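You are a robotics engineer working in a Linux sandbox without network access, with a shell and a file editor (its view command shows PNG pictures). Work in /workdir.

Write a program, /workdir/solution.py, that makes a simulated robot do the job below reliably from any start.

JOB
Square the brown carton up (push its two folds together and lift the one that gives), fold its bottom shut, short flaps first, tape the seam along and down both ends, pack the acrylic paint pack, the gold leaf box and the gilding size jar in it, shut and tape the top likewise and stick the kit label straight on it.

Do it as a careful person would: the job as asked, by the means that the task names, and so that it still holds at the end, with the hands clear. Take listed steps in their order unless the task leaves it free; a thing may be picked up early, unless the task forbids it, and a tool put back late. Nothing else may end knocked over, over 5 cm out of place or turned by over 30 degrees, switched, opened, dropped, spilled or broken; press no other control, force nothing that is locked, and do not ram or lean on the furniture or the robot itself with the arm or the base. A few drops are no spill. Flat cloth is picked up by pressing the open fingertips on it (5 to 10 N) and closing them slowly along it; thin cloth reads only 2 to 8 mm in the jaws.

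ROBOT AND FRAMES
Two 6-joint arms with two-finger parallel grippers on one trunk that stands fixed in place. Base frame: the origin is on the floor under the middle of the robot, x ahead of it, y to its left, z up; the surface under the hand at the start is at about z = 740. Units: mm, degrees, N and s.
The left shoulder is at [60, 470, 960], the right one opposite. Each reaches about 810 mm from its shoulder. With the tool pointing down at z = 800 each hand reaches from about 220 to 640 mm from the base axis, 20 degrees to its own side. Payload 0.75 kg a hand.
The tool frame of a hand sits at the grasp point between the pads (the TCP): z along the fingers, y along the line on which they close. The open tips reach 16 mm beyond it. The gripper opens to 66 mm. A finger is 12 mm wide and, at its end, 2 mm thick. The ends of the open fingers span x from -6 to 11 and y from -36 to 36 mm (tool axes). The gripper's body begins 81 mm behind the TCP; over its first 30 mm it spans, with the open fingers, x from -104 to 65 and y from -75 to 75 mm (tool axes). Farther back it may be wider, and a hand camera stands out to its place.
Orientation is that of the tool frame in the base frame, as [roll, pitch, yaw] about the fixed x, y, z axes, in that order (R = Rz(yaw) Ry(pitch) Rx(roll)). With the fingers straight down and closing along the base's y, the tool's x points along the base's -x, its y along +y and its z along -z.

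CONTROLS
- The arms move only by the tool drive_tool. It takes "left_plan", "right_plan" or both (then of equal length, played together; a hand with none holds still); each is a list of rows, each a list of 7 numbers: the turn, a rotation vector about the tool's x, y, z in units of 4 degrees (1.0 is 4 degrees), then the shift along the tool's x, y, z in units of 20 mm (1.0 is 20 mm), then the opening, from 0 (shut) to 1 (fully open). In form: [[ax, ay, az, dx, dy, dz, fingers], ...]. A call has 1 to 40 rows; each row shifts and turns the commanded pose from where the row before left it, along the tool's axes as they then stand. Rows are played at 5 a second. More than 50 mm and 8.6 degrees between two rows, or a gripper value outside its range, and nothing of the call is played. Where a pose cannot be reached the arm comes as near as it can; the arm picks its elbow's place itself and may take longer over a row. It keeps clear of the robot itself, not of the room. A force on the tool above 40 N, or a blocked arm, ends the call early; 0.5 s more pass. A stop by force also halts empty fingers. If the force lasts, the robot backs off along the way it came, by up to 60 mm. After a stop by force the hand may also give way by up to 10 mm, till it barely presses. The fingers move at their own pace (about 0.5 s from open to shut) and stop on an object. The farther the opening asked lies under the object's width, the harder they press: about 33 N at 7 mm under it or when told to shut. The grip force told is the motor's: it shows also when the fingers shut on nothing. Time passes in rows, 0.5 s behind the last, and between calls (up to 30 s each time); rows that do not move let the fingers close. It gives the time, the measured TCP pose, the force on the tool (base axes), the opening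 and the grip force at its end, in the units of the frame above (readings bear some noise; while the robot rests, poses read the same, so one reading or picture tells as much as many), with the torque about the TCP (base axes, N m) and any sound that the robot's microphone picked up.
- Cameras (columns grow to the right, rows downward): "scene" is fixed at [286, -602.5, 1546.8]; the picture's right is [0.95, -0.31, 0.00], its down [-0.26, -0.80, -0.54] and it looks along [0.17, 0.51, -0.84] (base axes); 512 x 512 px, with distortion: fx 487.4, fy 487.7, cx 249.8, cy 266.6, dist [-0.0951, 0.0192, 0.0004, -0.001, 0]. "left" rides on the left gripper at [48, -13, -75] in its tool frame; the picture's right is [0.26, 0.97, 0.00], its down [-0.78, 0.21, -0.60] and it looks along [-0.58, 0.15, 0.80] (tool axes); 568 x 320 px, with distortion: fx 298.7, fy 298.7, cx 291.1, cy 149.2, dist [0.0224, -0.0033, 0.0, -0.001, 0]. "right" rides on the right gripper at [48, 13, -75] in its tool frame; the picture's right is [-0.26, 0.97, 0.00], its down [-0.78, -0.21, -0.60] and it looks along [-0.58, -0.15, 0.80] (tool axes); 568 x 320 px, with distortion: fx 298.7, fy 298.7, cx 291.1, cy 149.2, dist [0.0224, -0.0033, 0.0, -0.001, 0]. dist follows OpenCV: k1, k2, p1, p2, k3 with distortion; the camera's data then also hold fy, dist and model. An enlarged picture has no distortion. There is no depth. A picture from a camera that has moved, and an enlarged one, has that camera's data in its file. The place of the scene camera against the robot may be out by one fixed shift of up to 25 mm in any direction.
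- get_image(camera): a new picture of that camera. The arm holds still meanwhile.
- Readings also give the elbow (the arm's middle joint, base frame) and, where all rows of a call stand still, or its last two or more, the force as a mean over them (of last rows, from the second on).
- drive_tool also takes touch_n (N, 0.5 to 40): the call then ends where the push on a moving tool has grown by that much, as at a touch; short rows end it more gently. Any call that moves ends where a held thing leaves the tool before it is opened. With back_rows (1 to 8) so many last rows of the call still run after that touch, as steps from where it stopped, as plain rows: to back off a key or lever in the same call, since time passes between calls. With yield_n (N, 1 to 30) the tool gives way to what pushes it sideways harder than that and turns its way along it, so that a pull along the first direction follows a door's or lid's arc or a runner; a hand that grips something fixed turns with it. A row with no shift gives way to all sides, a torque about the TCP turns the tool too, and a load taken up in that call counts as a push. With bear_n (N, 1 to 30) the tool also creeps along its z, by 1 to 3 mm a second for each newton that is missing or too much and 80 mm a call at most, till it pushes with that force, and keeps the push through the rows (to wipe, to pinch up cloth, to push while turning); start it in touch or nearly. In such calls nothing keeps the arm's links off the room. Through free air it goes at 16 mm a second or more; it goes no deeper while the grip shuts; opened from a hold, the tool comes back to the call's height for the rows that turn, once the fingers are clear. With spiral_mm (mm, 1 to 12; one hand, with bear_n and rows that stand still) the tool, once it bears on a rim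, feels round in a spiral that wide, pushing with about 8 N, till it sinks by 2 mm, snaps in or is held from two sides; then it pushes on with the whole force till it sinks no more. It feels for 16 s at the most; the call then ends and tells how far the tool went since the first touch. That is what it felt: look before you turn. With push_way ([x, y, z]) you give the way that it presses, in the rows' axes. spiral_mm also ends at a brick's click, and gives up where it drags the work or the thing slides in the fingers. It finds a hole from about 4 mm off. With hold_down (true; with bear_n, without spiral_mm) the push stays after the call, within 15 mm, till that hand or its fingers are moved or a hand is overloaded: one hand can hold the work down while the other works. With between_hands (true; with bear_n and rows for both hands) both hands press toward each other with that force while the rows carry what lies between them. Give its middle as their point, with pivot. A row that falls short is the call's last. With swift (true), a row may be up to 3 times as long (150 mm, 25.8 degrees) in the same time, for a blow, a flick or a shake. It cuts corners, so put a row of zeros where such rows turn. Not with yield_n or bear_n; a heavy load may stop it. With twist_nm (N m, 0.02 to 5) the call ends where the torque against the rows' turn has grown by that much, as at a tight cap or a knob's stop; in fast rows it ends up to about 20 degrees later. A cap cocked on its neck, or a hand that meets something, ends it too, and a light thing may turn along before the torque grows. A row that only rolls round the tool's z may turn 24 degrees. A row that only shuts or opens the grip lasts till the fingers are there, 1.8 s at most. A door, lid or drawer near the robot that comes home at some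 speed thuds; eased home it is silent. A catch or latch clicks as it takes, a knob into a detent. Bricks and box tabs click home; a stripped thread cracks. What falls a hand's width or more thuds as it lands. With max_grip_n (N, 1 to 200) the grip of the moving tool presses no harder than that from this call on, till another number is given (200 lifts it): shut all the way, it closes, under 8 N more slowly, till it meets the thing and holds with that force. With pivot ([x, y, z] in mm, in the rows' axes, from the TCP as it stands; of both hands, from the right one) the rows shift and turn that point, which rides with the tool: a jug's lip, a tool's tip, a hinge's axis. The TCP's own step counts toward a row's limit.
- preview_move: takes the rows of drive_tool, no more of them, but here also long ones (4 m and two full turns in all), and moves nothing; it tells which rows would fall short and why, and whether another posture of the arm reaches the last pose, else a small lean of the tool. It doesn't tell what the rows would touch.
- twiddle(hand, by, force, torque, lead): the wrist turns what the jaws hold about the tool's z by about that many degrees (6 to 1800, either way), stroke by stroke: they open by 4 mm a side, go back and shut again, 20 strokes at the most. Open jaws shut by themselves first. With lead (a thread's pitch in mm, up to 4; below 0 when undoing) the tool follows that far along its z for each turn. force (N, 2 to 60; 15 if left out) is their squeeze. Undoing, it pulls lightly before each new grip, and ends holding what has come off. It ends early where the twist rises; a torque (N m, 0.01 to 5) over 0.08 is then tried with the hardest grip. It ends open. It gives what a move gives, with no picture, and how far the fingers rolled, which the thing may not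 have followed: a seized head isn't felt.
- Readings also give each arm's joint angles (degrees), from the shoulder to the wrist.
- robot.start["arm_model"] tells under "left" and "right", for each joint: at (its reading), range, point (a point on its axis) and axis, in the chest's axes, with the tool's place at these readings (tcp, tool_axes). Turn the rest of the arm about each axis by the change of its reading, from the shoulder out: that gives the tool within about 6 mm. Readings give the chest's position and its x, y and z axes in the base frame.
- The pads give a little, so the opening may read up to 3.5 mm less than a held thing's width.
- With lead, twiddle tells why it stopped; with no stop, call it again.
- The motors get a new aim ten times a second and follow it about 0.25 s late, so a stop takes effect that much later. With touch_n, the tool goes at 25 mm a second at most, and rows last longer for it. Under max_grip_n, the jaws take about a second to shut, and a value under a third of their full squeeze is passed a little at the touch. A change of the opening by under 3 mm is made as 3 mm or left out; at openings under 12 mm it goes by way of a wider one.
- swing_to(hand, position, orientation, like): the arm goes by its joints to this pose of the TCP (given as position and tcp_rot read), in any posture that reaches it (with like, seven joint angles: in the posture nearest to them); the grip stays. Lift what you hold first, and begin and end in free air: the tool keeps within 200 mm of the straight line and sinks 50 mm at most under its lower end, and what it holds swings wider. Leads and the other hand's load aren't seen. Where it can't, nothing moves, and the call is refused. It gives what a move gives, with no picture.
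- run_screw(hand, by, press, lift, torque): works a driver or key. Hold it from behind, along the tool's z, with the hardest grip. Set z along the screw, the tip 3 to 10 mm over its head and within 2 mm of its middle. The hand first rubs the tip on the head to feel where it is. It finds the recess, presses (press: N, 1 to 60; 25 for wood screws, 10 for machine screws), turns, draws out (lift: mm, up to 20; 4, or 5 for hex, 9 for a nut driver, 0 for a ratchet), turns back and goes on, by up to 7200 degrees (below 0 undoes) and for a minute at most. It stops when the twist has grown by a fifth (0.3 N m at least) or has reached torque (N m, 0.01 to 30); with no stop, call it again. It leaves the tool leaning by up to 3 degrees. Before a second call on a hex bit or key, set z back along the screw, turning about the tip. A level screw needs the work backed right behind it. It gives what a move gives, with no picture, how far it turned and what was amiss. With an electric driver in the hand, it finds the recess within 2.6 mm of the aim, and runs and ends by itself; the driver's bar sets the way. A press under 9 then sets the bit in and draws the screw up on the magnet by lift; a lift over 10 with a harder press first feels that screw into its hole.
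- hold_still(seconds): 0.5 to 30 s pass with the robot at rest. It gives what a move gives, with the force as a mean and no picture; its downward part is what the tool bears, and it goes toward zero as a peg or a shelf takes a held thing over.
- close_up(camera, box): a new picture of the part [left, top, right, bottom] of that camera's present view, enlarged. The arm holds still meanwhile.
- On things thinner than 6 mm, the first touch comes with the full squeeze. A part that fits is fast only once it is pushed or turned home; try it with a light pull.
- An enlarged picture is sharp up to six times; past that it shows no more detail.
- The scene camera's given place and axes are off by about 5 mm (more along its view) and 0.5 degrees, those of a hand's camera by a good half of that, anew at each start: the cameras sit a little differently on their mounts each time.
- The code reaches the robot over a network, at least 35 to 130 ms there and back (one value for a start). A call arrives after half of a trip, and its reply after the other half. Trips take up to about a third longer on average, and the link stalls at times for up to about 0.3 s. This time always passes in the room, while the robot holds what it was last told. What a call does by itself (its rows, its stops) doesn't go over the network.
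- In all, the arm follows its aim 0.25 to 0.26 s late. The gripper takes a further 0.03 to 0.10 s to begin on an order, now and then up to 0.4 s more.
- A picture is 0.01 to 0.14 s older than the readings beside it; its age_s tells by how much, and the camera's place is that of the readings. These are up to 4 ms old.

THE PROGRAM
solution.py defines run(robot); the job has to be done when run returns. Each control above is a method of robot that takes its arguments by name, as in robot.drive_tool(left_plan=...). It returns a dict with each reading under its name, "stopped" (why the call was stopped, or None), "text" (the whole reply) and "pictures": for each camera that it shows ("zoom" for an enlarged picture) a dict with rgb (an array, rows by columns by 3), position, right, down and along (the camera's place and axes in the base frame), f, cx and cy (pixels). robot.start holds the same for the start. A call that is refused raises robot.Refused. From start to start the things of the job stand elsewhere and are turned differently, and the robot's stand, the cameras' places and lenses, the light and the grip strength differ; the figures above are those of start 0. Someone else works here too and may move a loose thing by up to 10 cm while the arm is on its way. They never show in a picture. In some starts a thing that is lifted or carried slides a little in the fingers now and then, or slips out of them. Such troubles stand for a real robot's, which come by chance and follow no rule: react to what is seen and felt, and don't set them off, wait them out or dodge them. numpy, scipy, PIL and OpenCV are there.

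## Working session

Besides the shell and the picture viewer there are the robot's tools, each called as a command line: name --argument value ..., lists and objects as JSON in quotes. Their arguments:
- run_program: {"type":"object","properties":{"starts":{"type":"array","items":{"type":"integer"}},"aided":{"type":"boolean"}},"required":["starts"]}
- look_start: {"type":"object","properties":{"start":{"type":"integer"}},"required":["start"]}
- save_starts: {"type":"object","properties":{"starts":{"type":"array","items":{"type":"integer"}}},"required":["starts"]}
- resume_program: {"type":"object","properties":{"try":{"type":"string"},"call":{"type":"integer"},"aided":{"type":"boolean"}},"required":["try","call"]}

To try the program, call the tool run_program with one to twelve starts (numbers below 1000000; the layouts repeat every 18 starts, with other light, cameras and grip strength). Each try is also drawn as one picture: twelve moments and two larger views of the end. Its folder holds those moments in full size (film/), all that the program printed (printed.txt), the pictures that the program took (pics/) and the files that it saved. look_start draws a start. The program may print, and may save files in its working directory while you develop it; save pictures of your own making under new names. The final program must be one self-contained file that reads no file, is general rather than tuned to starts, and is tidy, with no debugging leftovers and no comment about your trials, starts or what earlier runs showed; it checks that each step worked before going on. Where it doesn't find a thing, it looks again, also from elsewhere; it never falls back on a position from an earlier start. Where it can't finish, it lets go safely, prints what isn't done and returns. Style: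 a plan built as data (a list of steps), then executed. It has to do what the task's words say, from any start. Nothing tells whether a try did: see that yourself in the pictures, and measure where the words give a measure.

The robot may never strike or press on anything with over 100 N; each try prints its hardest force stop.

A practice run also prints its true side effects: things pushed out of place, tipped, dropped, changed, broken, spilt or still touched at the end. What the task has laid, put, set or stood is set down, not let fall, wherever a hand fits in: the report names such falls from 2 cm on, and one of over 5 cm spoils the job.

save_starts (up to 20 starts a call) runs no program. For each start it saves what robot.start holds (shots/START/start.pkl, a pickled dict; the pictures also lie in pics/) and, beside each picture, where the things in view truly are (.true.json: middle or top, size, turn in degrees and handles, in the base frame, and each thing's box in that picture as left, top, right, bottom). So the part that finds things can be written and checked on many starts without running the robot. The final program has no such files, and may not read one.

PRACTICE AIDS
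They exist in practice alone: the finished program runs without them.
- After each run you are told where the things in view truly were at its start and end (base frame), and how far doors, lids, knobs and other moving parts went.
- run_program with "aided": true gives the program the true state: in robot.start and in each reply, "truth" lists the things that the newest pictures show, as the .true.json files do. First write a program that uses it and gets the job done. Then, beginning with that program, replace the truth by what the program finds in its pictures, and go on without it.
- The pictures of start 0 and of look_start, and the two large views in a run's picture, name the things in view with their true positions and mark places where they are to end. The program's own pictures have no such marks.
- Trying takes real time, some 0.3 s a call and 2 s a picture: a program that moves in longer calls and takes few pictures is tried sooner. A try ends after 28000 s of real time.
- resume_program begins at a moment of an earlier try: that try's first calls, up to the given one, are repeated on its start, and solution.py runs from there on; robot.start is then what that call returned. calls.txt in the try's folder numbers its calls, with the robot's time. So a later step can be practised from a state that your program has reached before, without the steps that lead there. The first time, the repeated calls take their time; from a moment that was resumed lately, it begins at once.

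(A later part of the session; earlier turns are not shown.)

run_program --starts '[127,129,130,131,133,134,135,136,137,138,143,146]' --aided true

```text
start 127: the program ran to its end; ended at 1720 s after 832 calls; force stops 0; side effects: none; picture: runs/110_start127/film.png
truly, at the start (base frame, mm): acrylic paint pack middle [425.0, 234.0, 754.0], turned 60.0 degrees; brown carton inside top [492.0, -138.0, 818.0], turned -95.0 degrees; gold leaf box middle [480.0, 83.0, 756.0], turned 150.0 degrees; gilding size jar middle [600.0, 207.0, 760.0], turned 169.0 degrees; kit label middle [646.0, 70.0, 815.0], turned -104.0 degrees; brown carton front bottom flap middle [448.0, -134.0, 742.0], turned to 0.0 degrees (shut 90.0, open 0.0); brown carton left bottom flap middle [455.0, -104.0, 748.0], turned to 0.0 degrees (shut 90.0, open 0.0); brown carton back bottom flap middle [434.0, -283.0, 751.0], turned to 0.0 degrees (shut 90.0, open 0.0); brown carton right bottom flap middle [435.0, -314.0, 744.0], turned to -0.0 degrees (shut 90.0, open 0.0); brown carton left wall middle [540.0, -112.0, 748.0], turned to 2.0 degrees (shut 90.0, open 0.0); brown carton back wall middle [522.0, -292.0, 751.0], turned to 178.0 degrees (shut 90.0, open 0.0); brown carton right wall middle [520.0, -322.0, 744.0], turned to 2.0 degrees (shut 90.0, open 0.0); brown carton left top flap middle [624.0, -120.0, 748.0], turned to 0.0 degrees (shut 90.0, open 0.0); brown carton front top flap middle [625.0, -151.0, 742.0], turned to 0.0 degrees (shut 90.0, open 0.0); brown carton back top flap middle [611.0, -300.0, 751.0], turned to 0.0 degrees (shut 90.0, open 0.0)
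truly, at the end (base frame, mm): brown carton middle [447.0, -124.0, 792.0], turned -59.0 degrees; kit label middle [356.0, -180.0, 845.0], turned -149.0 degrees; brown carton right top flap middle [417.0, -226.0, 839.0], turned to 89.9 degrees (shut 90.0, open 0.0); brown carton back top flap middle [352.0, -188.0, 843.0], turned to 90.2 degrees (shut 90.0, open 0.0); brown carton right wall middle [438.0, -257.0, 792.0], turned to 87.4 degrees (shut 90.0, open 0.0); brown carton front top flap middle [415.0, -143.0, 843.0], turned to 90.2 degrees (shut 90.0, open 0.0); red tape gun middle [553.0, -507.0, 769.0], turned 37.0 degrees; brown carton back wall middle [319.0, -208.0, 792.0], turned to 92.6 degrees (shut 90.0, open 0.0); brown carton left top flap middle [349.0, -106.0, 839.0], turned to 89.9 degrees (shut 90.0, open 0.0)
truly, parts that move: brown carton front bottom flap turns from 90 (shut) to 0 (open) degrees: 0 at the start, -0.5 to 90.3 on the way, 90 at the end; brown carton left bottom flap turns from 90 (shut) to 0 (open) degrees: 0 at the start, 0 to 121.8 on the way, 89.7 at the end; brown carton back bottom flap turns from 90 (shut) to 0 (open) degrees: 0 at the start, -1.3 to 90.3 on the way, 90 at the end; brown carton right bottom flap turns from 90 (shut) to 0 (open) degrees: -0 at the start, -0 to 125.4 on the way, 89.7 at the end; brown carton left wall turns from 90 (shut) to 0 (open) degrees: 2 at the start, 2 to 133.1 on the way, 87.4 at the end; brown carton back wall turns from 90 (shut) to 0 (open) degrees: 178 at the start, 46.9 to 178 on the way, 92.6 at the end; brown carton right wall turns from 90 (shut) to 0 (open) degrees: 2 at the start, 2 to 133.1 on the way, 87.4 at the end; brown carton left top flap turns from 90 (shut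) to 0 (open) degrees: 0 at the start, -58.4 to 115.2 on the way, 89.9 at the end

start 129: the program ran to its end; ended at 1669 s after 862 calls; force stops 0; side effects: none; picture: runs/110_start129/film.png
truly, at the start (base frame, mm): brown carton middle [368.0, -118.0, 742.0], turned -62.0 degrees; acrylic paint pack middle [390.0, 236.0, 754.0], turned -79.0 degrees; brown carton inside top [329.0, -139.0, 818.0], turned -62.0 degrees; gold leaf box middle [362.0, 88.0, 756.0], turned -61.0 degrees; gilding size jar middle [454.0, 45.0, 760.0], turned 97.0 degrees; kit label middle [533.0, 110.0, 815.0], turned -88.0 degrees; brown carton back wall middle [439.0, -250.0, 751.0], turned to 178.0 degrees (shut 90.0, open 0.0); brown carton back bottom flap middle [361.0, -292.0, 751.0], turned to 0.0 degrees (shut 90.0, open 0.0); brown carton front bottom flap middle [290.0, -160.0, 742.0], turned to 0.0 degrees (shut 90.0, open 0.0); brown carton left wall middle [354.0, -92.0, 748.0], turned to 2.0 degrees (shut 90.0, open 0.0); brown carton left bottom flap middle [279.0, -132.0, 748.0], turned to 0.0 degrees (shut 90.0, open 0.0); brown carton right bottom flap middle [379.0, -317.0, 744.0], turned to -0.0 degrees (shut 90.0, open 0.0); brown carton back top flap middle [518.0, -208.0, 751.0], turned to 0.0 degrees (shut 90.0, open 0.0); brown carton front top flap middle [446.0, -76.0, 742.0], turned to 0.0 degrees (shut 90.0, open 0.0); brown carton left top flap middle [428.0, -51.0, 748.0], turned to 0.0 degrees (shut 90.0, open 0.0); red tape gun middle [432.0, -470.0, 769.0], turned -12.0 degrees
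truly, at the end (base frame, mm): brown carton middle [427.0, -120.0, 792.0], turned -58.0 degrees; kit label middle [339.0, -180.0, 845.0], turned -148.0 degrees; brown carton right top flap middle [399.0, -222.0, 839.0], turned to 90.0 degrees (shut 90.0, open 0.0); brown carton right wall middle [421.0, -253.0, 792.0], turned to 88.0 degrees (shut 90.0, open 0.0); red tape gun middle [443.0, -473.0, 769.0], turned -13.0 degrees; brown carton back top flap middle [332.0, -186.0, 843.0], turned to 90.2 degrees (shut 90.0, open 0.0); brown carton front top flap middle [395.0, -140.0, 843.0], turned to 90.3 degrees (shut 90.0, open 0.0); brown carton back wall middle [300.0, -206.0, 792.0], turned to 92.0 degrees (shut 90.0, open 0.0); brown carton left top flap middle [328.0, -104.0, 839.0], turned to 90.0 degrees (shut 90.0, open 0.0)
truly, parts that move: brown carton back wall turns from 90 (shut) to 0 (open) degrees: 178 at the start, 47 to 178 on the way, 92 at the end; brown carton back bottom flap turns from 90 (shut) to 0 (open) degrees: 0 at the start, 0 to 90.3 on the way, 90 at the end; brown carton front bottom flap turns from 90 (shut) to 0 (open) degrees: 0 at the start, -1.9 to 90.3 on the way, 90 at the end; brown carton left wall turns from 90 (shut) to 0 (open) degrees: 2 at the start, 2 to 133 on the way, 88 at the end; brown carton left bottom flap turns from 90 (shut) to 0 (open) degrees: 0 at the start, 0 to 121.2 on the way, 89.7 at the end; brown carton right bottom flap turns from 90 (shut) to 0 (open) degrees: -0 at the start, -0 to 128.2 on the way, 89.7 at the end; brown carton back top flap turns from 90 (shut) to 0 (open) degrees: 0 at the start, -62.8 to 90.3 on the way, 90.2 at the end; brown carton front top flap turns from 90 (shut)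 to 0 (open) degrees: 0 at the start, -61.4 to 90.3 on the way, 90.3 at the end

start 130: the program ran to its end; ended at 1536 s after 787 calls; force stops 0; side effects: none; picture: runs/110_start130/film.png
truly, at the start (base frame, mm): brown carton middle [474.0, -163.0, 742.0], turned -94.0 degrees; acrylic paint pack middle [449.0, 241.0, 754.0], turned -100.0 degrees; brown carton inside top [430.0, -160.0, 818.0], turned -94.0 degrees; gold leaf box middle [330.0, 33.0, 756.0], turned 97.0 degrees; gilding size jar middle [418.0, 95.0, 760.0], turned 103.0 degrees; kit label middle [555.0, 90.0, 815.0], turned -90.0 degrees; brown carton front bottom flap middle [385.0, -157.0, 742.0], turned to 0.0 degrees (shut 90.0, open 0.0); brown carton left bottom flap middle [391.0, -127.0, 748.0], turned to 0.0 degrees (shut 90.0, open 0.0); brown carton back bottom flap middle [375.0, -306.0, 751.0], turned to 0.0 degrees (shut 90.0, open 0.0); brown carton left wall middle [476.0, -133.0, 748.0], turned to 2.0 degrees (shut 90.0, open 0.0); brown carton back wall middle [464.0, -312.0, 751.0], turned to 178.0 degrees (shut 90.0, open 0.0); label feeder middle [581.0, 90.0, 777.0], turned -90.0 degrees; brown carton left top flap middle [561.0, -138.0, 748.0], turned to 0.0 degrees (shut 90.0, open 0.0); brown carton front top flap middle [563.0, -168.0, 742.0], turned to 0.0 degrees (shut 90.0, open 0.0); brown carton back top flap middle [553.0, -318.0, 751.0], turned to 0.0 degrees (shut 90.0, open 0.0); red tape gun middle [474.0, -516.0, 769.0], turned 10.0 degrees
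truly, at the end (base frame, mm): brown carton middle [428.0, -123.0, 792.0], turned -58.0 degrees; kit label middle [334.0, -180.0, 845.0], turned -148.0 degrees; brown carton right top flap middle [399.0, -223.0, 839.0], turned to 89.9 degrees (shut 90.0, open 0.0); brown carton back top flap middle [331.0, -186.0, 843.0], turned to 90.2 degrees (shut 90.0, open 0.0); red tape gun middle [480.0, -514.0, 769.0], turned 10.0 degrees; brown carton front top flap middle [396.0, -143.0, 843.0], turned to 90.2 degrees (shut 90.0, open 0.0); brown carton back wall middle [299.0, -206.0, 792.0], turned to 90.9 degrees (shut 90.0, open 0.0); brown carton left top flap middle [327.0, -106.0, 839.0], turned to 89.9 degrees (shut 90.0, open 0.0)
truly, parts that move: brown carton front bottom flap turns from 90 (shut) to 0 (open) degrees: 0 at the start, -0.2 to 90.3 on the way, 90 at the end; brown carton left bottom flap turns from 90 (shut) to 0 (open) degrees: 0 at the start, 0 to 122.9 on the way, 89.7 at the end; brown carton back bottom flap turns from 90 (shut) to 0 (open) degrees: 0 at the start, 0 to 90.3 on the way, 90 at the end; brown carton left wall turns from 90 (shut) to 0 (open) degrees: 2 at the start, 2 to 133.1 on the way, 89.1 at the end; brown carton back wall turns from 90 (shut) to 0 (open) degrees: 178 at the start, 46.9 to 178 on the way, 90.9 at the end; brown carton left top flap turns from 90 (shut) to 0 (open) degrees: 0 at the start, -60.5 to 120.7 on the way, 89.9 at the end; brown carton front top flap turns from 90 (shut) to 0 (open) degrees: 0 at the start, -62 to 90.3 on the way, 90.2 at the end; brown carton back top flap turns from 90 (shut) to 0 (open) degrees: 0 at the start, -67 to 90.3 on the way, 90.2 at the end

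start 131: the program ran to its end; ended at 1778 s after 893 calls; force stops 0; side effects: none; picture: runs/110_start131/film.png
truly, at the start (base frame, mm): brown carton middle [427.0, -45.0, 742.0], turned -103.0 degrees; acrylic paint pack middle [480.0, 208.0, 754.0], turned 167.0 degrees; brown carton inside top [384.0, -35.0, 818.0], turned -103.0 degrees; gold leaf box middle [347.0, 184.0, 756.0], turned 24.0 degrees; gilding size jar middle [326.0, 301.0, 760.0], turned 150.0 degrees; kit label middle [601.0, 156.0, 815.0], turned -96.0 degrees; brown carton left bottom flap middle [352.0, 4.0, 748.0], turned to 0.0 degrees (shut 90.0, open 0.0); brown carton front bottom flap middle [341.0, -25.0, 742.0], turned to 0.0 degrees (shut 90.0, open 0.0); brown carton back bottom flap middle [306.0, -171.0, 751.0], turned to 0.0 degrees (shut 90.0, open 0.0); brown carton left wall middle [434.0, -16.0, 748.0], turned to 2.0 degrees (shut 90.0, open 0.0); brown carton right bottom flap middle [303.0, -201.0, 744.0], turned to -0.0 degrees (shut 90.0, open 0.0); brown carton back wall middle [393.0, -191.0, 751.0], turned to 178.0 degrees (shut 90.0, open 0.0); brown carton right wall middle [386.0, -220.0, 744.0], turned to 2.0 degrees (shut 90.0, open 0.0); brown carton left top flap middle [517.0, -35.0, 748.0], turned to 0.0 degrees (shut 90.0, open 0.0); brown carton front top flap middle [514.0, -65.0, 742.0], turned to 0.0 degrees (shut 90.0, open 0.0); label feeder middle [627.0, 153.0, 777.0], turned -96.0 degrees
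truly, at the end (base frame, mm): brown carton middle [432.0, -122.0, 792.0], turned -58.0 degrees; kit label middle [344.0, -179.0, 845.0], turned -148.0 degrees; brown carton right top flap middle [404.0, -224.0, 839.0], turned to 89.9 degrees (shut 90.0, open 0.0); brown carton back top flap middle [338.0, -188.0, 843.0], turned to 90.2 degrees (shut 90.0, open 0.0); brown carton right wall middle [426.0, -256.0, 792.0], turned to 87.5 degrees (shut 90.0, open 0.0); brown carton front top flap middle [400.0, -142.0, 843.0], turned to 90.2 degrees (shut 90.0, open 0.0); red tape gun middle [532.0, -386.0, 769.0], turned 29.0 degrees; brown carton back wall middle [305.0, -209.0, 792.0], turned to 92.5 degrees (shut 90.0, open 0.0); brown carton left top flap middle [334.0, -106.0, 839.0], turned to 89.9 degrees (shut 90.0, open 0.0)
truly, parts that move: brown carton left bottom flap turns from 90 (shut) to 0 (open) degrees: 0 at the start, 0 to 121.4 on the way, 89.7 at the end; brown carton front bottom flap turns from 90 (shut) to 0 (open) degrees: 0 at the start, 0 to 90.3 on the way, 90 at the end; brown carton back bottom flap turns from 90 (shut) to 0 (open) degrees: 0 at the start, -0.3 to 90.3 on the way, 90 at the end; brown carton left wall turns from 90 (shut) to 0 (open) degrees: 2 at the start, 2 to 133.2 on the way, 87.5 at the end; brown carton right bottom flap turns from 90 (shut) to 0 (open) degrees: -0 at the start, -0 to 126.7 on the way, 89.7 at the end; brown carton back wall turns from 90 (shut) to 0 (open) degrees: 178 at the start, 46.8 to 178 on the way, 92.5 at the end; brown carton right wall turns from 90 (shut) to 0 (open) degrees: 2 at the start, 2 to 133.2 on the way, 87.5 at the end; brown carton left top flap turns from 90 (shut)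 to 0 (open) degrees: 0 at the start, -61.8 to 117.9 on the way, 89.9 at the end
Setback at 'stand it top up': cannot find the gold leaf box

start 133: the program ran to its end; ended at 1523 s after 742 calls; force stops 0; side effects: none; picture: runs/110_start133/film.png
truly, at the start (base frame, mm): brown carton middle [522.0, -16.0, 742.0], turned -97.0 degrees; acrylic paint pack middle [398.0, 305.0, 754.0], turned -95.0 degrees; brown carton inside top [478.0, -11.0, 818.0], turned -97.0 degrees; gold leaf box middle [350.0, 167.0, 756.0], turned -64.0 degrees; gilding size jar middle [547.0, 320.0, 760.0], turned -120.0 degrees; kit label middle [585.0, 182.0, 815.0], turned -67.0 degrees; label feeder middle [609.0, 193.0, 777.0], turned -67.0 degrees; brown carton back bottom flap middle [415.0, -154.0, 751.0], turned to 0.0 degrees (shut 90.0, open 0.0); brown carton front bottom flap middle [434.0, -5.0, 742.0], turned to 0.0 degrees (shut 90.0, open 0.0); brown carton left bottom flap middle [441.0, 24.0, 748.0], turned to 0.0 degrees (shut 90.0, open 0.0); brown carton right bottom flap middle [415.0, -184.0, 744.0], turned to -0.0 degrees (shut 90.0, open 0.0); brown carton left wall middle [526.0, 14.0, 748.0], turned to 2.0 degrees (shut 90.0, open 0.0); brown carton back wall middle [503.0, -165.0, 751.0], turned to 178.0 degrees (shut 90.0, open 0.0); brown carton right wall middle [499.0, -195.0, 744.0], turned to 2.0 degrees (shut 90.0, open 0.0); brown carton left top flap middle [610.0, 3.0, 748.0], turned to 0.0 degrees (shut 90.0, open 0.0); brown carton front top flap middle [610.0, -27.0, 742.0], turned to 0.0 degrees (shut 90.0, open 0.0)
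truly, at the end (base frame, mm): brown carton middle [429.0, -117.0, 792.0], turned -57.0 degrees; kit label middle [342.0, -178.0, 845.0], turned -147.0 degrees
truly, parts that move: brown carton back bottom flap turns from 90 (shut) to 0 (open) degrees: 0 at the start, -0.8 to 90.3 on the way, 90 at the end; brown carton front bottom flap turns from 90 (shut) to 0 (open) degrees: 0 at the start, -1.4 to 90.3 on the way, 90 at the end; brown carton left bottom flap turns from 90 (shut) to 0 (open) degrees: 0 at the start, 0 to 122.8 on the way, 89.7 at the end; brown carton right bottom flap turns from 90 (shut) to 0 (open) degrees: -0 at the start, -0 to 125.6 on the way, 89.7 at the end; brown carton left wall turns from 90 (shut) to 0 (open) degrees: 2 at the start, 2 to 132.6 on the way, 87.8 at the end; brown carton back wall turns from 90 (shut) to 0 (open) degrees: 178 at the start, 47.4 to 178 on the way, 92.2 at the end; brown carton right wall turns from 90 (shut) to 0 (open) degrees: 2 at the start, 2 to 132.6 on the way, 87.8 at the end; brown carton left top flap turns from 90 (shut) to 0 (open) degrees: 0 at the start, -63 to 120 on the way, 89.9 at the end

start 134: the program ran to its end; ended at 1620 s after 765 calls; force stops 0; side effects: none; picture: runs/110_start134/film.png
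truly, at the start (base frame, mm): brown carton middle [460.0, -75.0, 742.0], turned -90.0 degrees; acrylic paint pack middle [429.0, 278.0, 754.0], turned -23.0 degrees; brown carton inside top [415.0, -75.0, 818.0], turned -90.0 degrees; gold leaf box middle [326.0, 116.0, 756.0], turned -108.0 degrees; gilding size jar middle [459.0, 153.0, 760.0], turned -18.0 degrees; kit label middle [555.0, 140.0, 815.0], turned -90.0 degrees; brown carton front bottom flap middle [371.0, -75.0, 742.0], turned to 0.0 degrees (shut 90.0, open 0.0); brown carton left bottom flap middle [375.0, -45.0, 748.0], turned to 0.0 degrees (shut 90.0, open 0.0); brown carton back bottom flap middle [371.0, -225.0, 751.0], turned to 0.0 degrees (shut 90.0, open 0.0); brown carton left wall middle [460.0, -45.0, 748.0], turned to 2.0 degrees (shut 90.0, open 0.0); brown carton back wall middle [460.0, -225.0, 751.0], turned to 178.0 degrees (shut 90.0, open 0.0); label feeder middle [581.0, 140.0, 777.0], turned -90.0 degrees; brown carton left top flap middle [545.0, -45.0, 748.0], turned to 0.0 degrees (shut 90.0, open 0.0); brown carton front top flap middle [549.0, -75.0, 742.0], turned to 0.0 degrees (shut 90.0, open 0.0); brown carton back top flap middle [549.0, -225.0, 751.0], turned to 0.0 degrees (shut 90.0, open 0.0)
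truly, at the end (base frame, mm): brown carton middle [431.0, -119.0, 792.0], turned -58.0 degrees; kit label middle [341.0, -179.0, 845.0], turned -147.0 degrees; brown carton right top flap middle [403.0, -222.0, 839.0], turned to 89.9 degrees (shut 90.0, open 0.0); brown carton back top flap middle [337.0, -185.0, 843.0], turned to 90.2 degrees (shut 90.0, open 0.0); brown carton right wall middle [424.0, -253.0, 792.0], turned to 87.5 degrees (shut 90.0, open 0.0); red tape gun middle [480.0, -458.0, 769.0], turned 15.0 degrees; brown carton front top flap middle [399.0, -139.0, 843.0], turned to 90.2 degrees (shut 90.0, open 0.0); brown carton back wall middle [304.0, -205.0, 792.0], turned to 92.5 degrees (shut 90.0, open 0.0); brown carton left top flap middle [333.0, -103.0, 839.0], turned to 89.9 degrees (shut 90.0, open 0.0)
truly, parts that move: brown carton front bottom flap turns from 90 (shut) to 0 (open) degrees: 0 at the start, 0 to 90.3 on the way, 90 at the end; brown carton left bottom flap turns from 90 (shut) to 0 (open) degrees: 0 at the start, 0 to 121 on the way, 89.7 at the end; brown carton back bottom flap turns from 90 (shut) to 0 (open) degrees: 0 at the start, -2 to 90.3 on the way, 90 at the end; brown carton left wall turns from 90 (shut) to 0 (open) degrees: 2 at the start, 2 to 132.6 on the way, 87.5 at the end; brown carton back wall turns from 90 (shut) to 0 (open) degrees: 178 at the start, 47.4 to 178 on the way, 92.5 at the end; brown carton left top flap turns from 90 (shut) to 0 (open) degrees: 0 at the start, -60.4 to 121 on the way, 89.9 at the end; brown carton front top flap turns from 90 (shut) to 0 (open) degrees: 0 at the start, -60 to 90.3 on the way, 90.2 at the end; brown carton back top flap turns from 90 (shut) to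 0 (open) degrees: 0 at the start, -63.8 to 90.3 on the way, 90.2 at the end

start 135: the program ran to its end; ended at 1747 s after 836 calls; force stops 0; side effects: none; picture: runs/110_start135/film.png
truly, at the start (base frame, mm): acrylic paint pack middle [413.0, 233.0, 754.0], turned 4.0 degrees; brown carton inside top [435.0, -204.0, 818.0], turned -94.0 degrees; gold leaf box middle [355.0, -13.0, 756.0], turned -67.0 degrees; gilding size jar middle [448.0, 4.0, 760.0], turned 25.0 degrees; kit label middle [587.0, 25.0, 815.0], turned -59.0 degrees; brown carton back bottom flap middle [380.0, -350.0, 751.0], turned to 0.0 degrees (shut 90.0, open 0.0); brown carton back wall middle [468.0, -356.0, 751.0], turned to 178.0 degrees (shut 90.0, open 0.0); brown carton right bottom flap middle [381.0, -380.0, 744.0], turned to -0.0 degrees (shut 90.0, open 0.0); brown carton right wall middle [466.0, -387.0, 744.0], turned to 2.0 degrees (shut 90.0, open 0.0); brown carton front bottom flap middle [391.0, -200.0, 742.0], turned to 0.0 degrees (shut 90.0, open 0.0); brown carton left bottom flap middle [397.0, -170.0, 748.0], turned to 0.0 degrees (shut 90.0, open 0.0); brown carton left wall middle [482.0, -177.0, 748.0], turned to 2.0 degrees (shut 90.0, open 0.0); brown carton back top flap middle [557.0, -363.0, 751.0], turned to 0.0 degrees (shut 90.0, open 0.0); brown carton right top flap middle [551.0, -393.0, 744.0], turned to -0.0 degrees (shut 90.0, open 0.0); brown carton front top flap middle [568.0, -214.0, 742.0], turned to 0.0 degrees (shut 90.0, open 0.0); brown carton left top flap middle [567.0, -184.0, 748.0], turned to 0.0 degrees (shut 90.0, open 0.0)
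truly, at the end (base frame, mm): brown carton middle [433.0, -108.0, 792.0], turned -56.0 degrees; kit label middle [346.0, -167.0, 845.0], turned -148.0 degrees; brown carton right top flap middle [409.0, -212.0, 839.0], turned to 90.0 degrees (shut 90.0, open 0.0); brown carton back top flap middle [341.0, -179.0, 843.0], turned to 90.2 degrees (shut 90.0, open 0.0); brown carton right wall middle [431.0, -243.0, 792.0], turned to 87.5 degrees (shut 90.0, open 0.0); brown carton front top flap middle [401.0, -130.0, 843.0], turned to 90.3 degrees (shut 90.0, open 0.0); brown carton back wall middle [309.0, -200.0, 792.0], turned to 92.5 degrees (shut 90.0, open 0.0); red tape gun middle [495.0, -586.0, 769.0], turned -2.0 degrees; brown carton left top flap middle [333.0, -97.0, 839.0], turned to 90.0 degrees (shut 90.0, open 0.0)
truly, parts that move: brown carton back bottom flap turns from 90 (shut) to 0 (open) degrees: 0 at the start, -3.1 to 90.3 on the way, 90 at the end; brown carton back wall turns from 90 (shut) to 0 (open) degrees: 178 at the start, 45.7 to 178 on the way, 92.5 at the end; brown carton right bottom flap turns from 90 (shut) to 0 (open) degrees: -0 at the start, -0 to 126.5 on the way, 89.7 at the end; brown carton right wall turns from 90 (shut) to 0 (open) degrees: 2 at the start, 2 to 134.3 on the way, 87.5 at the end; brown carton front bottom flap turns from 90 (shut) to 0 (open) degrees: 0 at the start, -0.3 to 90.3 on the way, 90 at the end; brown carton left bottom flap turns from 90 (shut) to 0 (open) degrees: 0 at the start, 0 to 122.1 on the way, 89.7 at the end; brown carton left wall turns from 90 (shut) to 0 (open) degrees: 2 at the start, 2 to 134.3 on the way, 87.5 at the end; brown carton back top flap turns from 90 (shut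) to 0 (open) degrees: 0 at the start, -66.2 to 90.3 on the way, 90.2 at the end
Setback at 'lay the flat carton ready': cannot find the gold leaf box

start 136: the program ran to its end; ended at 1528 s after 755 calls; force stops 0; side effects: none; picture: runs/110_start136/film.png
truly, at the start (base frame, mm): acrylic paint pack middle [420.0, 303.0, 754.0], turned -58.0 degrees; brown carton inside top [463.0, -51.0, 818.0], turned -128.0 degrees; gold leaf box middle [338.0, 129.0, 756.0], turned 168.0 degrees; gilding size jar middle [313.0, 271.0, 760.0], turned -34.0 degrees; kit label middle [565.0, 180.0, 815.0], turned -90.0 degrees; label feeder middle [591.0, 180.0, 777.0], turned -90.0 degrees; brown carton back bottom flap middle [335.0, -141.0, 751.0], turned to 0.0 degrees (shut 90.0, open 0.0); brown carton left bottom flap middle [450.0, -2.0, 748.0], turned to 0.0 degrees (shut 90.0, open 0.0); brown carton right bottom flap middle [320.0, -168.0, 744.0], turned to -0.0 degrees (shut 90.0, open 0.0); brown carton front bottom flap middle [428.0, -24.0, 742.0], turned to 0.0 degrees (shut 90.0, open 0.0); brown carton back wall middle [405.0, -196.0, 751.0], turned to 178.0 degrees (shut 90.0, open 0.0); brown carton right wall middle [387.0, -220.0, 744.0], turned to 2.0 degrees (shut 90.0, open 0.0); brown carton left wall middle [517.0, -55.0, 748.0], turned to 2.0 degrees (shut 90.0, open 0.0); brown carton back top flap middle [475.0, -251.0, 751.0], turned to 0.0 degrees (shut 90.0, open 0.0); brown carton right top flap middle [453.0, -273.0, 744.0], turned to -0.0 degrees (shut 90.0, open 0.0); brown carton front top flap middle [568.0, -134.0, 742.0], turned to 0.0 degrees (shut 90.0, open 0.0)
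truly, at the end (base frame, mm): brown carton middle [429.0, -109.0, 792.0], turned -58.0 degrees; kit label middle [336.0, -168.0, 845.0], turned -148.0 degrees; red tape gun middle [492.0, -471.0, 769.0], turned 27.0 degrees; brown carton right top flap middle [400.0, -211.0, 839.0], turned to 89.9 degrees (shut 90.0, open 0.0); brown carton right wall middle [421.0, -243.0, 792.0], turned to 87.6 degrees (shut 90.0, open 0.0); brown carton back top flap middle [334.0, -175.0, 843.0], turned to 90.2 degrees (shut 90.0, open 0.0)
truly, parts that move: brown carton back bottom flap turns from 90 (shut) to 0 (open) degrees: 0 at the start, 0 to 90.3 on the way, 90 at the end; brown carton left bottom flap turns from 90 (shut) to 0 (open) degrees: 0 at the start, 0 to 119.1 on the way, 89.7 at the end; brown carton right bottom flap turns from 90 (shut) to 0 (open) degrees: -0 at the start, -0 to 127.5 on the way, 89.7 at the end; brown carton front bottom flap turns from 90 (shut) to 0 (open) degrees: 0 at the start, -0.7 to 90.3 on the way, 90 at the end; brown carton back wall turns from 90 (shut) to 0 (open) degrees: 178 at the start, 47.5 to 178 on the way, 92.4 at the end; brown carton right wall turns from 90 (shut) to 0 (open) degrees: 2 at the start, 2 to 132.5 on the way, 87.6 at the end; brown carton left wall turns from 90 (shut) to 0 (open) degrees: 2 at the start, 2 to 132.5 on the way, 87.6 at the end; brown carton back top flap turns from 90 (shut) to 0 (open) degrees: 0 at the start, -62.3 to 90.3 on the way, 90.2 at the end

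start 137: the program ran to its end; ended at 1692 s after 885 calls; force stops 0; side effects: none; picture: runs/110_start137/film.png
truly, at the start (base frame, mm): brown carton middle [522.0, -210.0, 742.0], turned -88.0 degrees; acrylic paint pack middle [376.0, 101.0, 754.0], turned -70.0 degrees; brown carton inside top [478.0, -212.0, 818.0], turned -88.0 degrees; gold leaf box middle [324.0, -68.0, 756.0], turned 129.0 degrees; gilding size jar middle [542.0, 107.0, 760.0], turned 46.0 degrees; kit label middle [544.0, -12.0, 815.0], turned -89.0 degrees; brown carton back bottom flap middle [438.0, -363.0, 751.0], turned to 0.0 degrees (shut 90.0, open 0.0); brown carton front bottom flap middle [433.0, -213.0, 742.0], turned to 0.0 degrees (shut 90.0, open 0.0); brown carton left bottom flap middle [436.0, -183.0, 748.0], turned to 0.0 degrees (shut 90.0, open 0.0); brown carton right bottom flap middle [443.0, -393.0, 744.0], turned to -0.0 degrees (shut 90.0, open 0.0); brown carton back wall middle [527.0, -360.0, 751.0], turned to 178.0 degrees (shut 90.0, open 0.0); brown carton left wall middle [521.0, -180.0, 748.0], turned to 2.0 degrees (shut 90.0, open 0.0); brown carton right wall middle [528.0, -390.0, 744.0], turned to 2.0 degrees (shut 90.0, open 0.0); label feeder middle [570.0, -11.0, 777.0], turned -89.0 degrees; brown carton back top flap middle [615.0, -357.0, 751.0], turned to 0.0 degrees (shut 90.0, open 0.0); brown carton front top flap middle [611.0, -208.0, 742.0], turned to 0.0 degrees (shut 90.0, open 0.0)
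truly, at the end (base frame, mm): brown carton middle [429.0, -112.0, 792.0], turned -56.0 degrees; kit label middle [341.0, -174.0, 845.0], turned -146.0 degrees; brown carton right top flap middle [404.0, -215.0, 839.0], turned to 89.9 degrees (shut 90.0, open 0.0); brown carton back top flap middle [336.0, -182.0, 843.0], turned to 90.2 degrees (shut 90.0, open 0.0); brown carton right wall middle [426.0, -246.0, 792.0], turned to 87.5 degrees (shut 90.0, open 0.0); brown carton front top flap middle [397.0, -134.0, 843.0], turned to 90.2 degrees (shut 90.0, open 0.0); brown carton back wall middle [305.0, -203.0, 792.0], turned to 92.5 degrees (shut 90.0, open 0.0); brown carton left top flap middle [329.0, -100.0, 839.0], turned to 89.9 degrees (shut 90.0, open 0.0); red tape gun middle [436.0, -646.0, 769.0], turned -5.0 degrees
truly, parts that move: brown carton back bottom flap turns from 90 (shut) to 0 (open) degrees: 0 at the start, -0.5 to 90.3 on the way, 90 at the end; brown carton front bottom flap turns from 90 (shut) to 0 (open) degrees: 0 at the start, -0.6 to 90.3 on the way, 90 at the end; brown carton left bottom flap turns from 90 (shut) to 0 (open) degrees: 0 at the start, 0 to 124.2 on the way, 89.7 at the end; brown carton right bottom flap turns from 90 (shut) to 0 (open) degrees: -0 at the start, -0 to 127.6 on the way, 89.7 at the end; brown carton back wall turns from 90 (shut) to 0 (open) degrees: 178 at the start, 46.6 to 178 on the way, 92.5 at the end; brown carton left wall turns from 90 (shut) to 0 (open) degrees: 2 at the start, 2 to 133.4 on the way, 87.5 at the end; brown carton right wall turns from 90 (shut) to 0 (open) degrees: 2 at the start, 2 to 133.4 on the way, 87.5 at the end; brown carton back top flap turns from 90 (shut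) to 0 (open) degrees: 0 at the start, -66.7 to 90.3 on the way, 90.2 at the end
Setback at 'stand it top up': it has not worked

start 138: the program ran to its end; ended at 1784 s after 843 calls; force stops 0; side effects: none; picture: runs/110_start138/film.png
truly, at the start (base frame, mm): brown carton middle [460.0, -175.0, 742.0], turned -90.0 degrees; acrylic paint pack middle [579.0, 152.0, 754.0], turned -165.0 degrees; brown carton inside top [415.0, -175.0, 818.0], turned -90.0 degrees; gold leaf box middle [447.0, 45.0, 756.0], turned -19.0 degrees; gilding size jar middle [299.0, 116.0, 760.0], turned -87.0 degrees; kit label middle [555.0, 40.0, 815.0], turned -90.0 degrees; brown carton left bottom flap middle [375.0, -145.0, 748.0], turned to 0.0 degrees (shut 90.0, open 0.0); brown carton front bottom flap middle [371.0, -175.0, 742.0], turned to 0.0 degrees (shut 90.0, open 0.0); brown carton left wall middle [460.0, -145.0, 748.0], turned to 2.0 degrees (shut 90.0, open 0.0); brown carton back bottom flap middle [371.0, -325.0, 751.0], turned to 0.0 degrees (shut 90.0, open 0.0); brown carton back wall middle [460.0, -325.0, 751.0], turned to 178.0 degrees (shut 90.0, open 0.0); brown carton left top flap middle [545.0, -145.0, 748.0], turned to 0.0 degrees (shut 90.0, open 0.0); brown carton front top flap middle [549.0, -175.0, 742.0], turned to 0.0 degrees (shut 90.0, open 0.0); brown carton back top flap middle [549.0, -325.0, 751.0], turned to 0.0 degrees (shut 90.0, open 0.0); label feeder middle [581.0, 40.0, 777.0], turned -90.0 degrees; red tape gun middle [474.0, -566.0, 769.0], turned 10.0 degrees
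truly, at the end (base frame, mm): brown carton middle [427.0, -119.0, 792.0], turned -58.0 degrees; kit label middle [335.0, -177.0, 845.0], turned -147.0 degrees; brown carton right top flap middle [400.0, -221.0, 839.0], turned to 89.9 degrees (shut 90.0, open 0.0); brown carton back top flap middle [333.0, -185.0, 843.0], turned to 90.2 degrees (shut 90.0, open 0.0); brown carton right wall middle [421.0, -252.0, 792.0], turned to 87.9 degrees (shut 90.0, open 0.0); brown carton front top flap middle [395.0, -139.0, 843.0], turned to 90.2 degrees (shut 90.0, open 0.0); red tape gun middle [485.0, -566.0, 769.0], turned 9.0 degrees; brown carton back wall middle [300.0, -205.0, 792.0], turned to 92.1 degrees (shut 90.0, open 0.0); brown carton left top flap middle [328.0, -103.0, 839.0], turned to 89.9 degrees (shut 90.0, open 0.0)
truly, parts that move: brown carton left bottom flap turns from 90 (shut) to 0 (open) degrees: 0 at the start, 0 to 118.9 on the way, 89.7 at the end; brown carton front bottom flap turns from 90 (shut) to 0 (open) degrees: 0 at the start, 0 to 90.3 on the way, 90 at the end; brown carton left wall turns from 90 (shut) to 0 (open) degrees: 2 at the start, 2 to 132.8 on the way, 87.9 at the end; brown carton back bottom flap turns from 90 (shut) to 0 (open) degrees: 0 at the start, -0.5 to 90.3 on the way, 90 at the end; brown carton back wall turns from 90 (shut) to 0 (open) degrees: 178 at the start, 47.2 to 178 on the way, 92.1 at the end; brown carton left top flap turns from 90 (shut) to 0 (open) degrees: 0 at the start, -59.6 to 119.6 on the way, 89.9 at the end; brown carton front top flap turns from 90 (shut) to 0 (open) degrees: 0 at the start, -59.5 to 90.3 on the way, 90.2 at the end; brown carton back top flap turns from 90 (shut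) to 0 (open) degrees: 0 at the start, -62 to 90.3 on the way, 90.2 at the end
Setback at 'pack the gold leaf box': a move was stopped: stopped in row 1 (left hand): the held thing left the tool; the commanded pose is now the measured one

start 143: the program ran to its end; ended at 1685 s after 790 calls; force stops 0; side effects: none; picture: runs/110_start143/film.png
truly, at the start (base frame, mm): acrylic paint pack middle [490.0, 272.0, 754.0], turned -168.0 degrees; brown carton inside top [302.0, -123.0, 818.0], turned -66.0 degrees; gold leaf box middle [292.0, 84.0, 756.0], turned -106.0 degrees; gilding size jar middle [425.0, 126.0, 760.0], turned -41.0 degrees; kit label middle [535.0, 144.0, 815.0], turned -100.0 degrees; brown carton left wall middle [331.0, -77.0, 748.0], turned to 2.0 degrees (shut 90.0, open 0.0); brown carton left bottom flap middle [253.0, -112.0, 748.0], turned to 0.0 degrees (shut 90.0, open 0.0); brown carton front bottom flap middle [262.0, -141.0, 742.0], turned to 0.0 degrees (shut 90.0, open 0.0); brown carton back wall middle [405.0, -241.0, 751.0], turned to 178.0 degrees (shut 90.0, open 0.0); brown carton back bottom flap middle [324.0, -278.0, 751.0], turned to 0.0 degrees (shut 90.0, open 0.0); brown carton left top flap middle [408.0, -42.0, 748.0], turned to 0.0 degrees (shut 90.0, open 0.0); brown carton front top flap middle [424.0, -68.0, 742.0], turned to 0.0 degrees (shut 90.0, open 0.0); label feeder middle [560.0, 140.0, 777.0], turned -100.0 degrees; brown carton right wall middle [418.0, -269.0, 744.0], turned to 2.0 degrees (shut 90.0, open 0.0); brown carton right bottom flap middle [340.0, -304.0, 744.0], turned to -0.0 degrees (shut 90.0, open 0.0); brown carton back top flap middle [486.0, -204.0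, 751.0], turned to 0.0 degrees (shut 90.0, open 0.0)
truly, at the end (base frame, mm): brown carton middle [434.0, -115.0, 792.0], turned -56.0 degrees; kit label middle [345.0, -180.0, 845.0], turned -146.0 degrees; brown carton right top flap middle [409.0, -217.0, 839.0], turned to 89.9 degrees (shut 90.0, open 0.0); brown carton back top flap middle [340.0, -183.0, 843.0], turned to 90.0 degrees (shut 90.0, open 0.0); brown carton right wall middle [431.0, -248.0, 792.0], turned to 89.0 degrees (shut 90.0, open 0.0); red tape gun middle [456.0, -487.0, 769.0], turned 9.0 degrees; brown carton front top flap middle [402.0, -137.0, 843.0], turned to 90.2 degrees (shut 90.0, open 0.0); brown carton back wall middle [308.0, -204.0, 792.0], turned to 91.0 degrees (shut 90.0, open 0.0); brown carton left top flap middle [333.0, -103.0, 839.0], turned to 89.9 degrees (shut 90.0, open 0.0)
truly, parts that move: brown carton left wall turns from 90 (shut) to 0 (open) degrees: 2 at the start, 2 to 133 on the way, 89 at the end; brown carton left bottom flap turns from 90 (shut) to 0 (open) degrees: 0 at the start, 0 to 123.2 on the way, 89.7 at the end; brown carton front bottom flap turns from 90 (shut) to 0 (open) degrees: 0 at the start, -1.3 to 90.3 on the way, 90 at the end; brown carton back wall turns from 90 (shut) to 0 (open) degrees: 178 at the start, 47 to 178 on the way, 91 at the end; brown carton back bottom flap turns from 90 (shut) to 0 (open) degrees: 0 at the start, 0 to 90.3 on the way, 90 at the end; brown carton left top flap turns from 90 (shut) to 0 (open) degrees: 0 at the start, -62.2 to 118.4 on the way, 89.9 at the end; brown carton front top flap turns from 90 (shut) to 0 (open) degrees: 0 at the start, -60.4 to 90.3 on the way, 90.2 at the end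; brown carton right wall turns from 90 (shut) to 0 (open) degrees: 2 at the start, 2 to 133 on the way, 89 at the end

start 146: the program ran to its end; ended at 1753 s after 858 calls; force stops 0; side effects: none; picture: runs/110_start146/film.png
truly, at the start (base frame, mm): brown carton middle [363.0, -90.0, 742.0], turned -73.0 degrees; acrylic paint pack middle [340.0, 204.0, 754.0], turned -18.0 degrees; brown carton inside top [321.0, -102.0, 818.0], turned -73.0 degrees; gold leaf box middle [315.0, 95.0, 756.0], turned 180.0 degrees; gilding size jar middle [337.0, 316.0, 760.0], turned -67.0 degrees; kit label middle [470.0, 132.0, 815.0], turned -104.0 degrees; label feeder middle [495.0, 126.0, 777.0], turned -104.0 degrees; brown carton left wall middle [355.0, -61.0, 748.0], turned to 2.0 degrees (shut 90.0, open 0.0); brown carton left bottom flap middle [273.0, -85.0, 748.0], turned to 0.0 degrees (shut 90.0, open 0.0); brown carton front bottom flap middle [278.0, -115.0, 742.0], turned to 0.0 degrees (shut 90.0, open 0.0); brown carton left top flap middle [436.0, -36.0, 748.0], turned to 0.0 degrees (shut 90.0, open 0.0); brown carton front top flap middle [448.0, -64.0, 742.0], turned to 0.0 degrees (shut 90.0, open 0.0); brown carton back wall middle [406.0, -233.0, 751.0], turned to 178.0 degrees (shut 90.0, open 0.0); brown carton back bottom flap middle [321.0, -259.0, 751.0], turned to 0.0 degrees (shut 90.0, open 0.0); brown carton back top flap middle [491.0, -208.0, 751.0], turned to 0.0 degrees (shut 90.0, open 0.0); leaflet middle [701.0, -62.0, 873.0], turned -88.0 degrees
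truly, at the end (base frame, mm): brown carton middle [429.0, -113.0, 792.0], turned -56.0 degrees; kit label middle [344.0, -175.0, 845.0], turned -145.0 degrees; brown carton right top flap middle [404.0, -216.0, 839.0], turned to 89.9 degrees (shut 90.0, open 0.0); brown carton back top flap middle [337.0, -183.0, 843.0], turned to 90.2 degrees (shut 90.0, open 0.0); brown carton right wall middle [427.0, -247.0, 792.0], turned to 87.6 degrees (shut 90.0, open 0.0); red tape gun middle [477.0, -430.0, 769.0], turned 27.0 degrees; brown carton front top flap middle [397.0, -135.0, 843.0], turned to 90.2 degrees (shut 90.0, open 0.0); brown carton back wall middle [305.0, -205.0, 792.0], turned to 92.4 degrees (shut 90.0, open 0.0); brown carton left top flap middle [330.0, -101.0, 839.0], turned to 89.9 degrees (shut 90.0, open 0.0)
truly, parts that move: brown carton left wall turns from 90 (shut) to 0 (open) degrees: 2 at the start, 2 to 133 on the way, 87.6 at the end; brown carton left bottom flap turns from 90 (shut) to 0 (open) degrees: 0 at the start, 0 to 120.7 on the way, 89.7 at the end; brown carton front bottom flap turns from 90 (shut) to 0 (open) degrees: 0 at the start, 0 to 90.3 on the way, 90 at the end; brown carton left top flap turns from 90 (shut) to 0 (open) degrees: 0 at the start, -60.8 to 119.2 on the way, 89.9 at the end; brown carton front top flap turns from 90 (shut) to 0 (open) degrees: 0 at the start, -60.6 to 90.3 on the way, 90.2 at the end; brown carton back wall turns from 90 (shut) to 0 (open) degrees: 178 at the start, 47 to 178 on the way, 92.4 at the end; brown carton back bottom flap turns from 90 (shut) to 0 (open) degrees: 0 at the start, -1.4 to 90.3 on the way, 90 at the end; brown carton back top flap turns from 90 (shut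) to 0 (open) degrees: 0 at the start, -64.5 to 90.3 on the way, 90.2 at the end
Setback at 'lay the flat carton ready': cannot find the gold leaf box
```

```bash
cd /workdir; ls; cat /tmp/st.sh; W=170 /tmp/st.sh 110_start135 '1' | head -60
```

```text
__pycache__
dev
pics
runs
shots
solution.py
src
start0
v
#!/bin/bash
# st.sh RUN step-regex : compact log of the steps whose header matches
awk -v p="^== ($2) " '/^==/{on=($0 ~ p)} on' /workdir/runs/$1/log.txt | grep -v "heard: rip$\|confirm True\|${X:-zzzz}" | awk '/^             true/{ if (last ~ /find|confirm|update/ && T) print; last=""; next } {last=$0; print}' T=$T | sed 's/  */ /g; s/\. / /g; s/\.\]/]/g; s/\[ /[/g; s/ \]/]/g; s/, real [0-9]*//' | cut -c1-${W:-150}
== 1 lay the flat carton ready (call 65, t 193)
 78 lift l [352 -7 833] e[1.6 1.2 -5.3] r0.1 F[1 -1 -4] w48.8
 82 down l [318 346 760] e[-0.7 -0.8 0.7] r0.6 F[3 0 4] w48.8
 84 find raised [33/62 d2.7 n6 p3] gold leaf box [330 347] 0 err [-4.1 2] -0.2
!! Setback at 'lay the flat carton ready': cannot find the gold leaf box
 true ly [473.6 -281.7 746.6] x [-8 -99.7 0.4] z [-99.7 8 -0] sh 2 fl [0 0]
 133 away r [279 65 965] e[14 1.6 11.2] r1.5 F[0 0 -4] w66.0
 134 away l [354 113 912] e[5.9 0.6 7.2] r1.4 F[-1 0 -5] w65.8
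 134 find None [151/151 d0.6 n1 p2] ly [470.4 -289.4 746.1] x [-9.1 -99.6 0] z [-99.6 9.1 0] sh 2 fl [0 0]
== 1 lay the flat carton ready (call 136, t 361)
 136 find None [72/75 d0.8 n1 p2] gilding size jar [448.4 -6.1] 0 err [0.1 -2.5] 0.0
 142 confirm False [95/98 d0.9 n1 p2] gilding size jar [446.9 -3.2] 0 err [-1.4 0.4] 0.0
 144 find None [92/98 d0.8 n1 p2] gilding size jar [446.6 -3.2] 0 err [-1.7 0.4] 0.0
 159 lift l [445 -2 842] e[-1.8 0.8 -4.6] r0.3 F[1 -1 -6] w46.5
 165 down l [429 346 770] e[-0.6 -0.5 1.8] r0.4 F[2 -1 3] w46.5
 167 find None [63/71 d0.9 n2 p2] gilding size jar [434.7 346.7] 0 err [0.6 2] 0.0
 172 find None [104/105 d0.7 n1 p1] ly [470.4 -289.3 746.1] x [-9.1 -99.6 0] z [-99.6 9.1 0] sh 2 fl [0 0]
 187 take l [383 -126 757] e[-2 0.1 2.5] r0.4 F[-1 3 9] w0.0 | r [440 -401 756] e[-0.4 0.9 1.9] r0.5 F[-7 0 16] w0.0
 188 move l [305 -46 753] e[5.4 4.3 -1.1] r1.1 F[4 -9 -2] w0.0 | r [384 -319 758] e[4.2 1.1 4.5] r0.8 F[4 1 1] w0.0
 191 find None [253/258 d0.5 n1 p3] ly [404.9 -210.3 746.1] x [-1.2 -100 0] z [-100 1.2 0] sh 2 fl [0 0]
```

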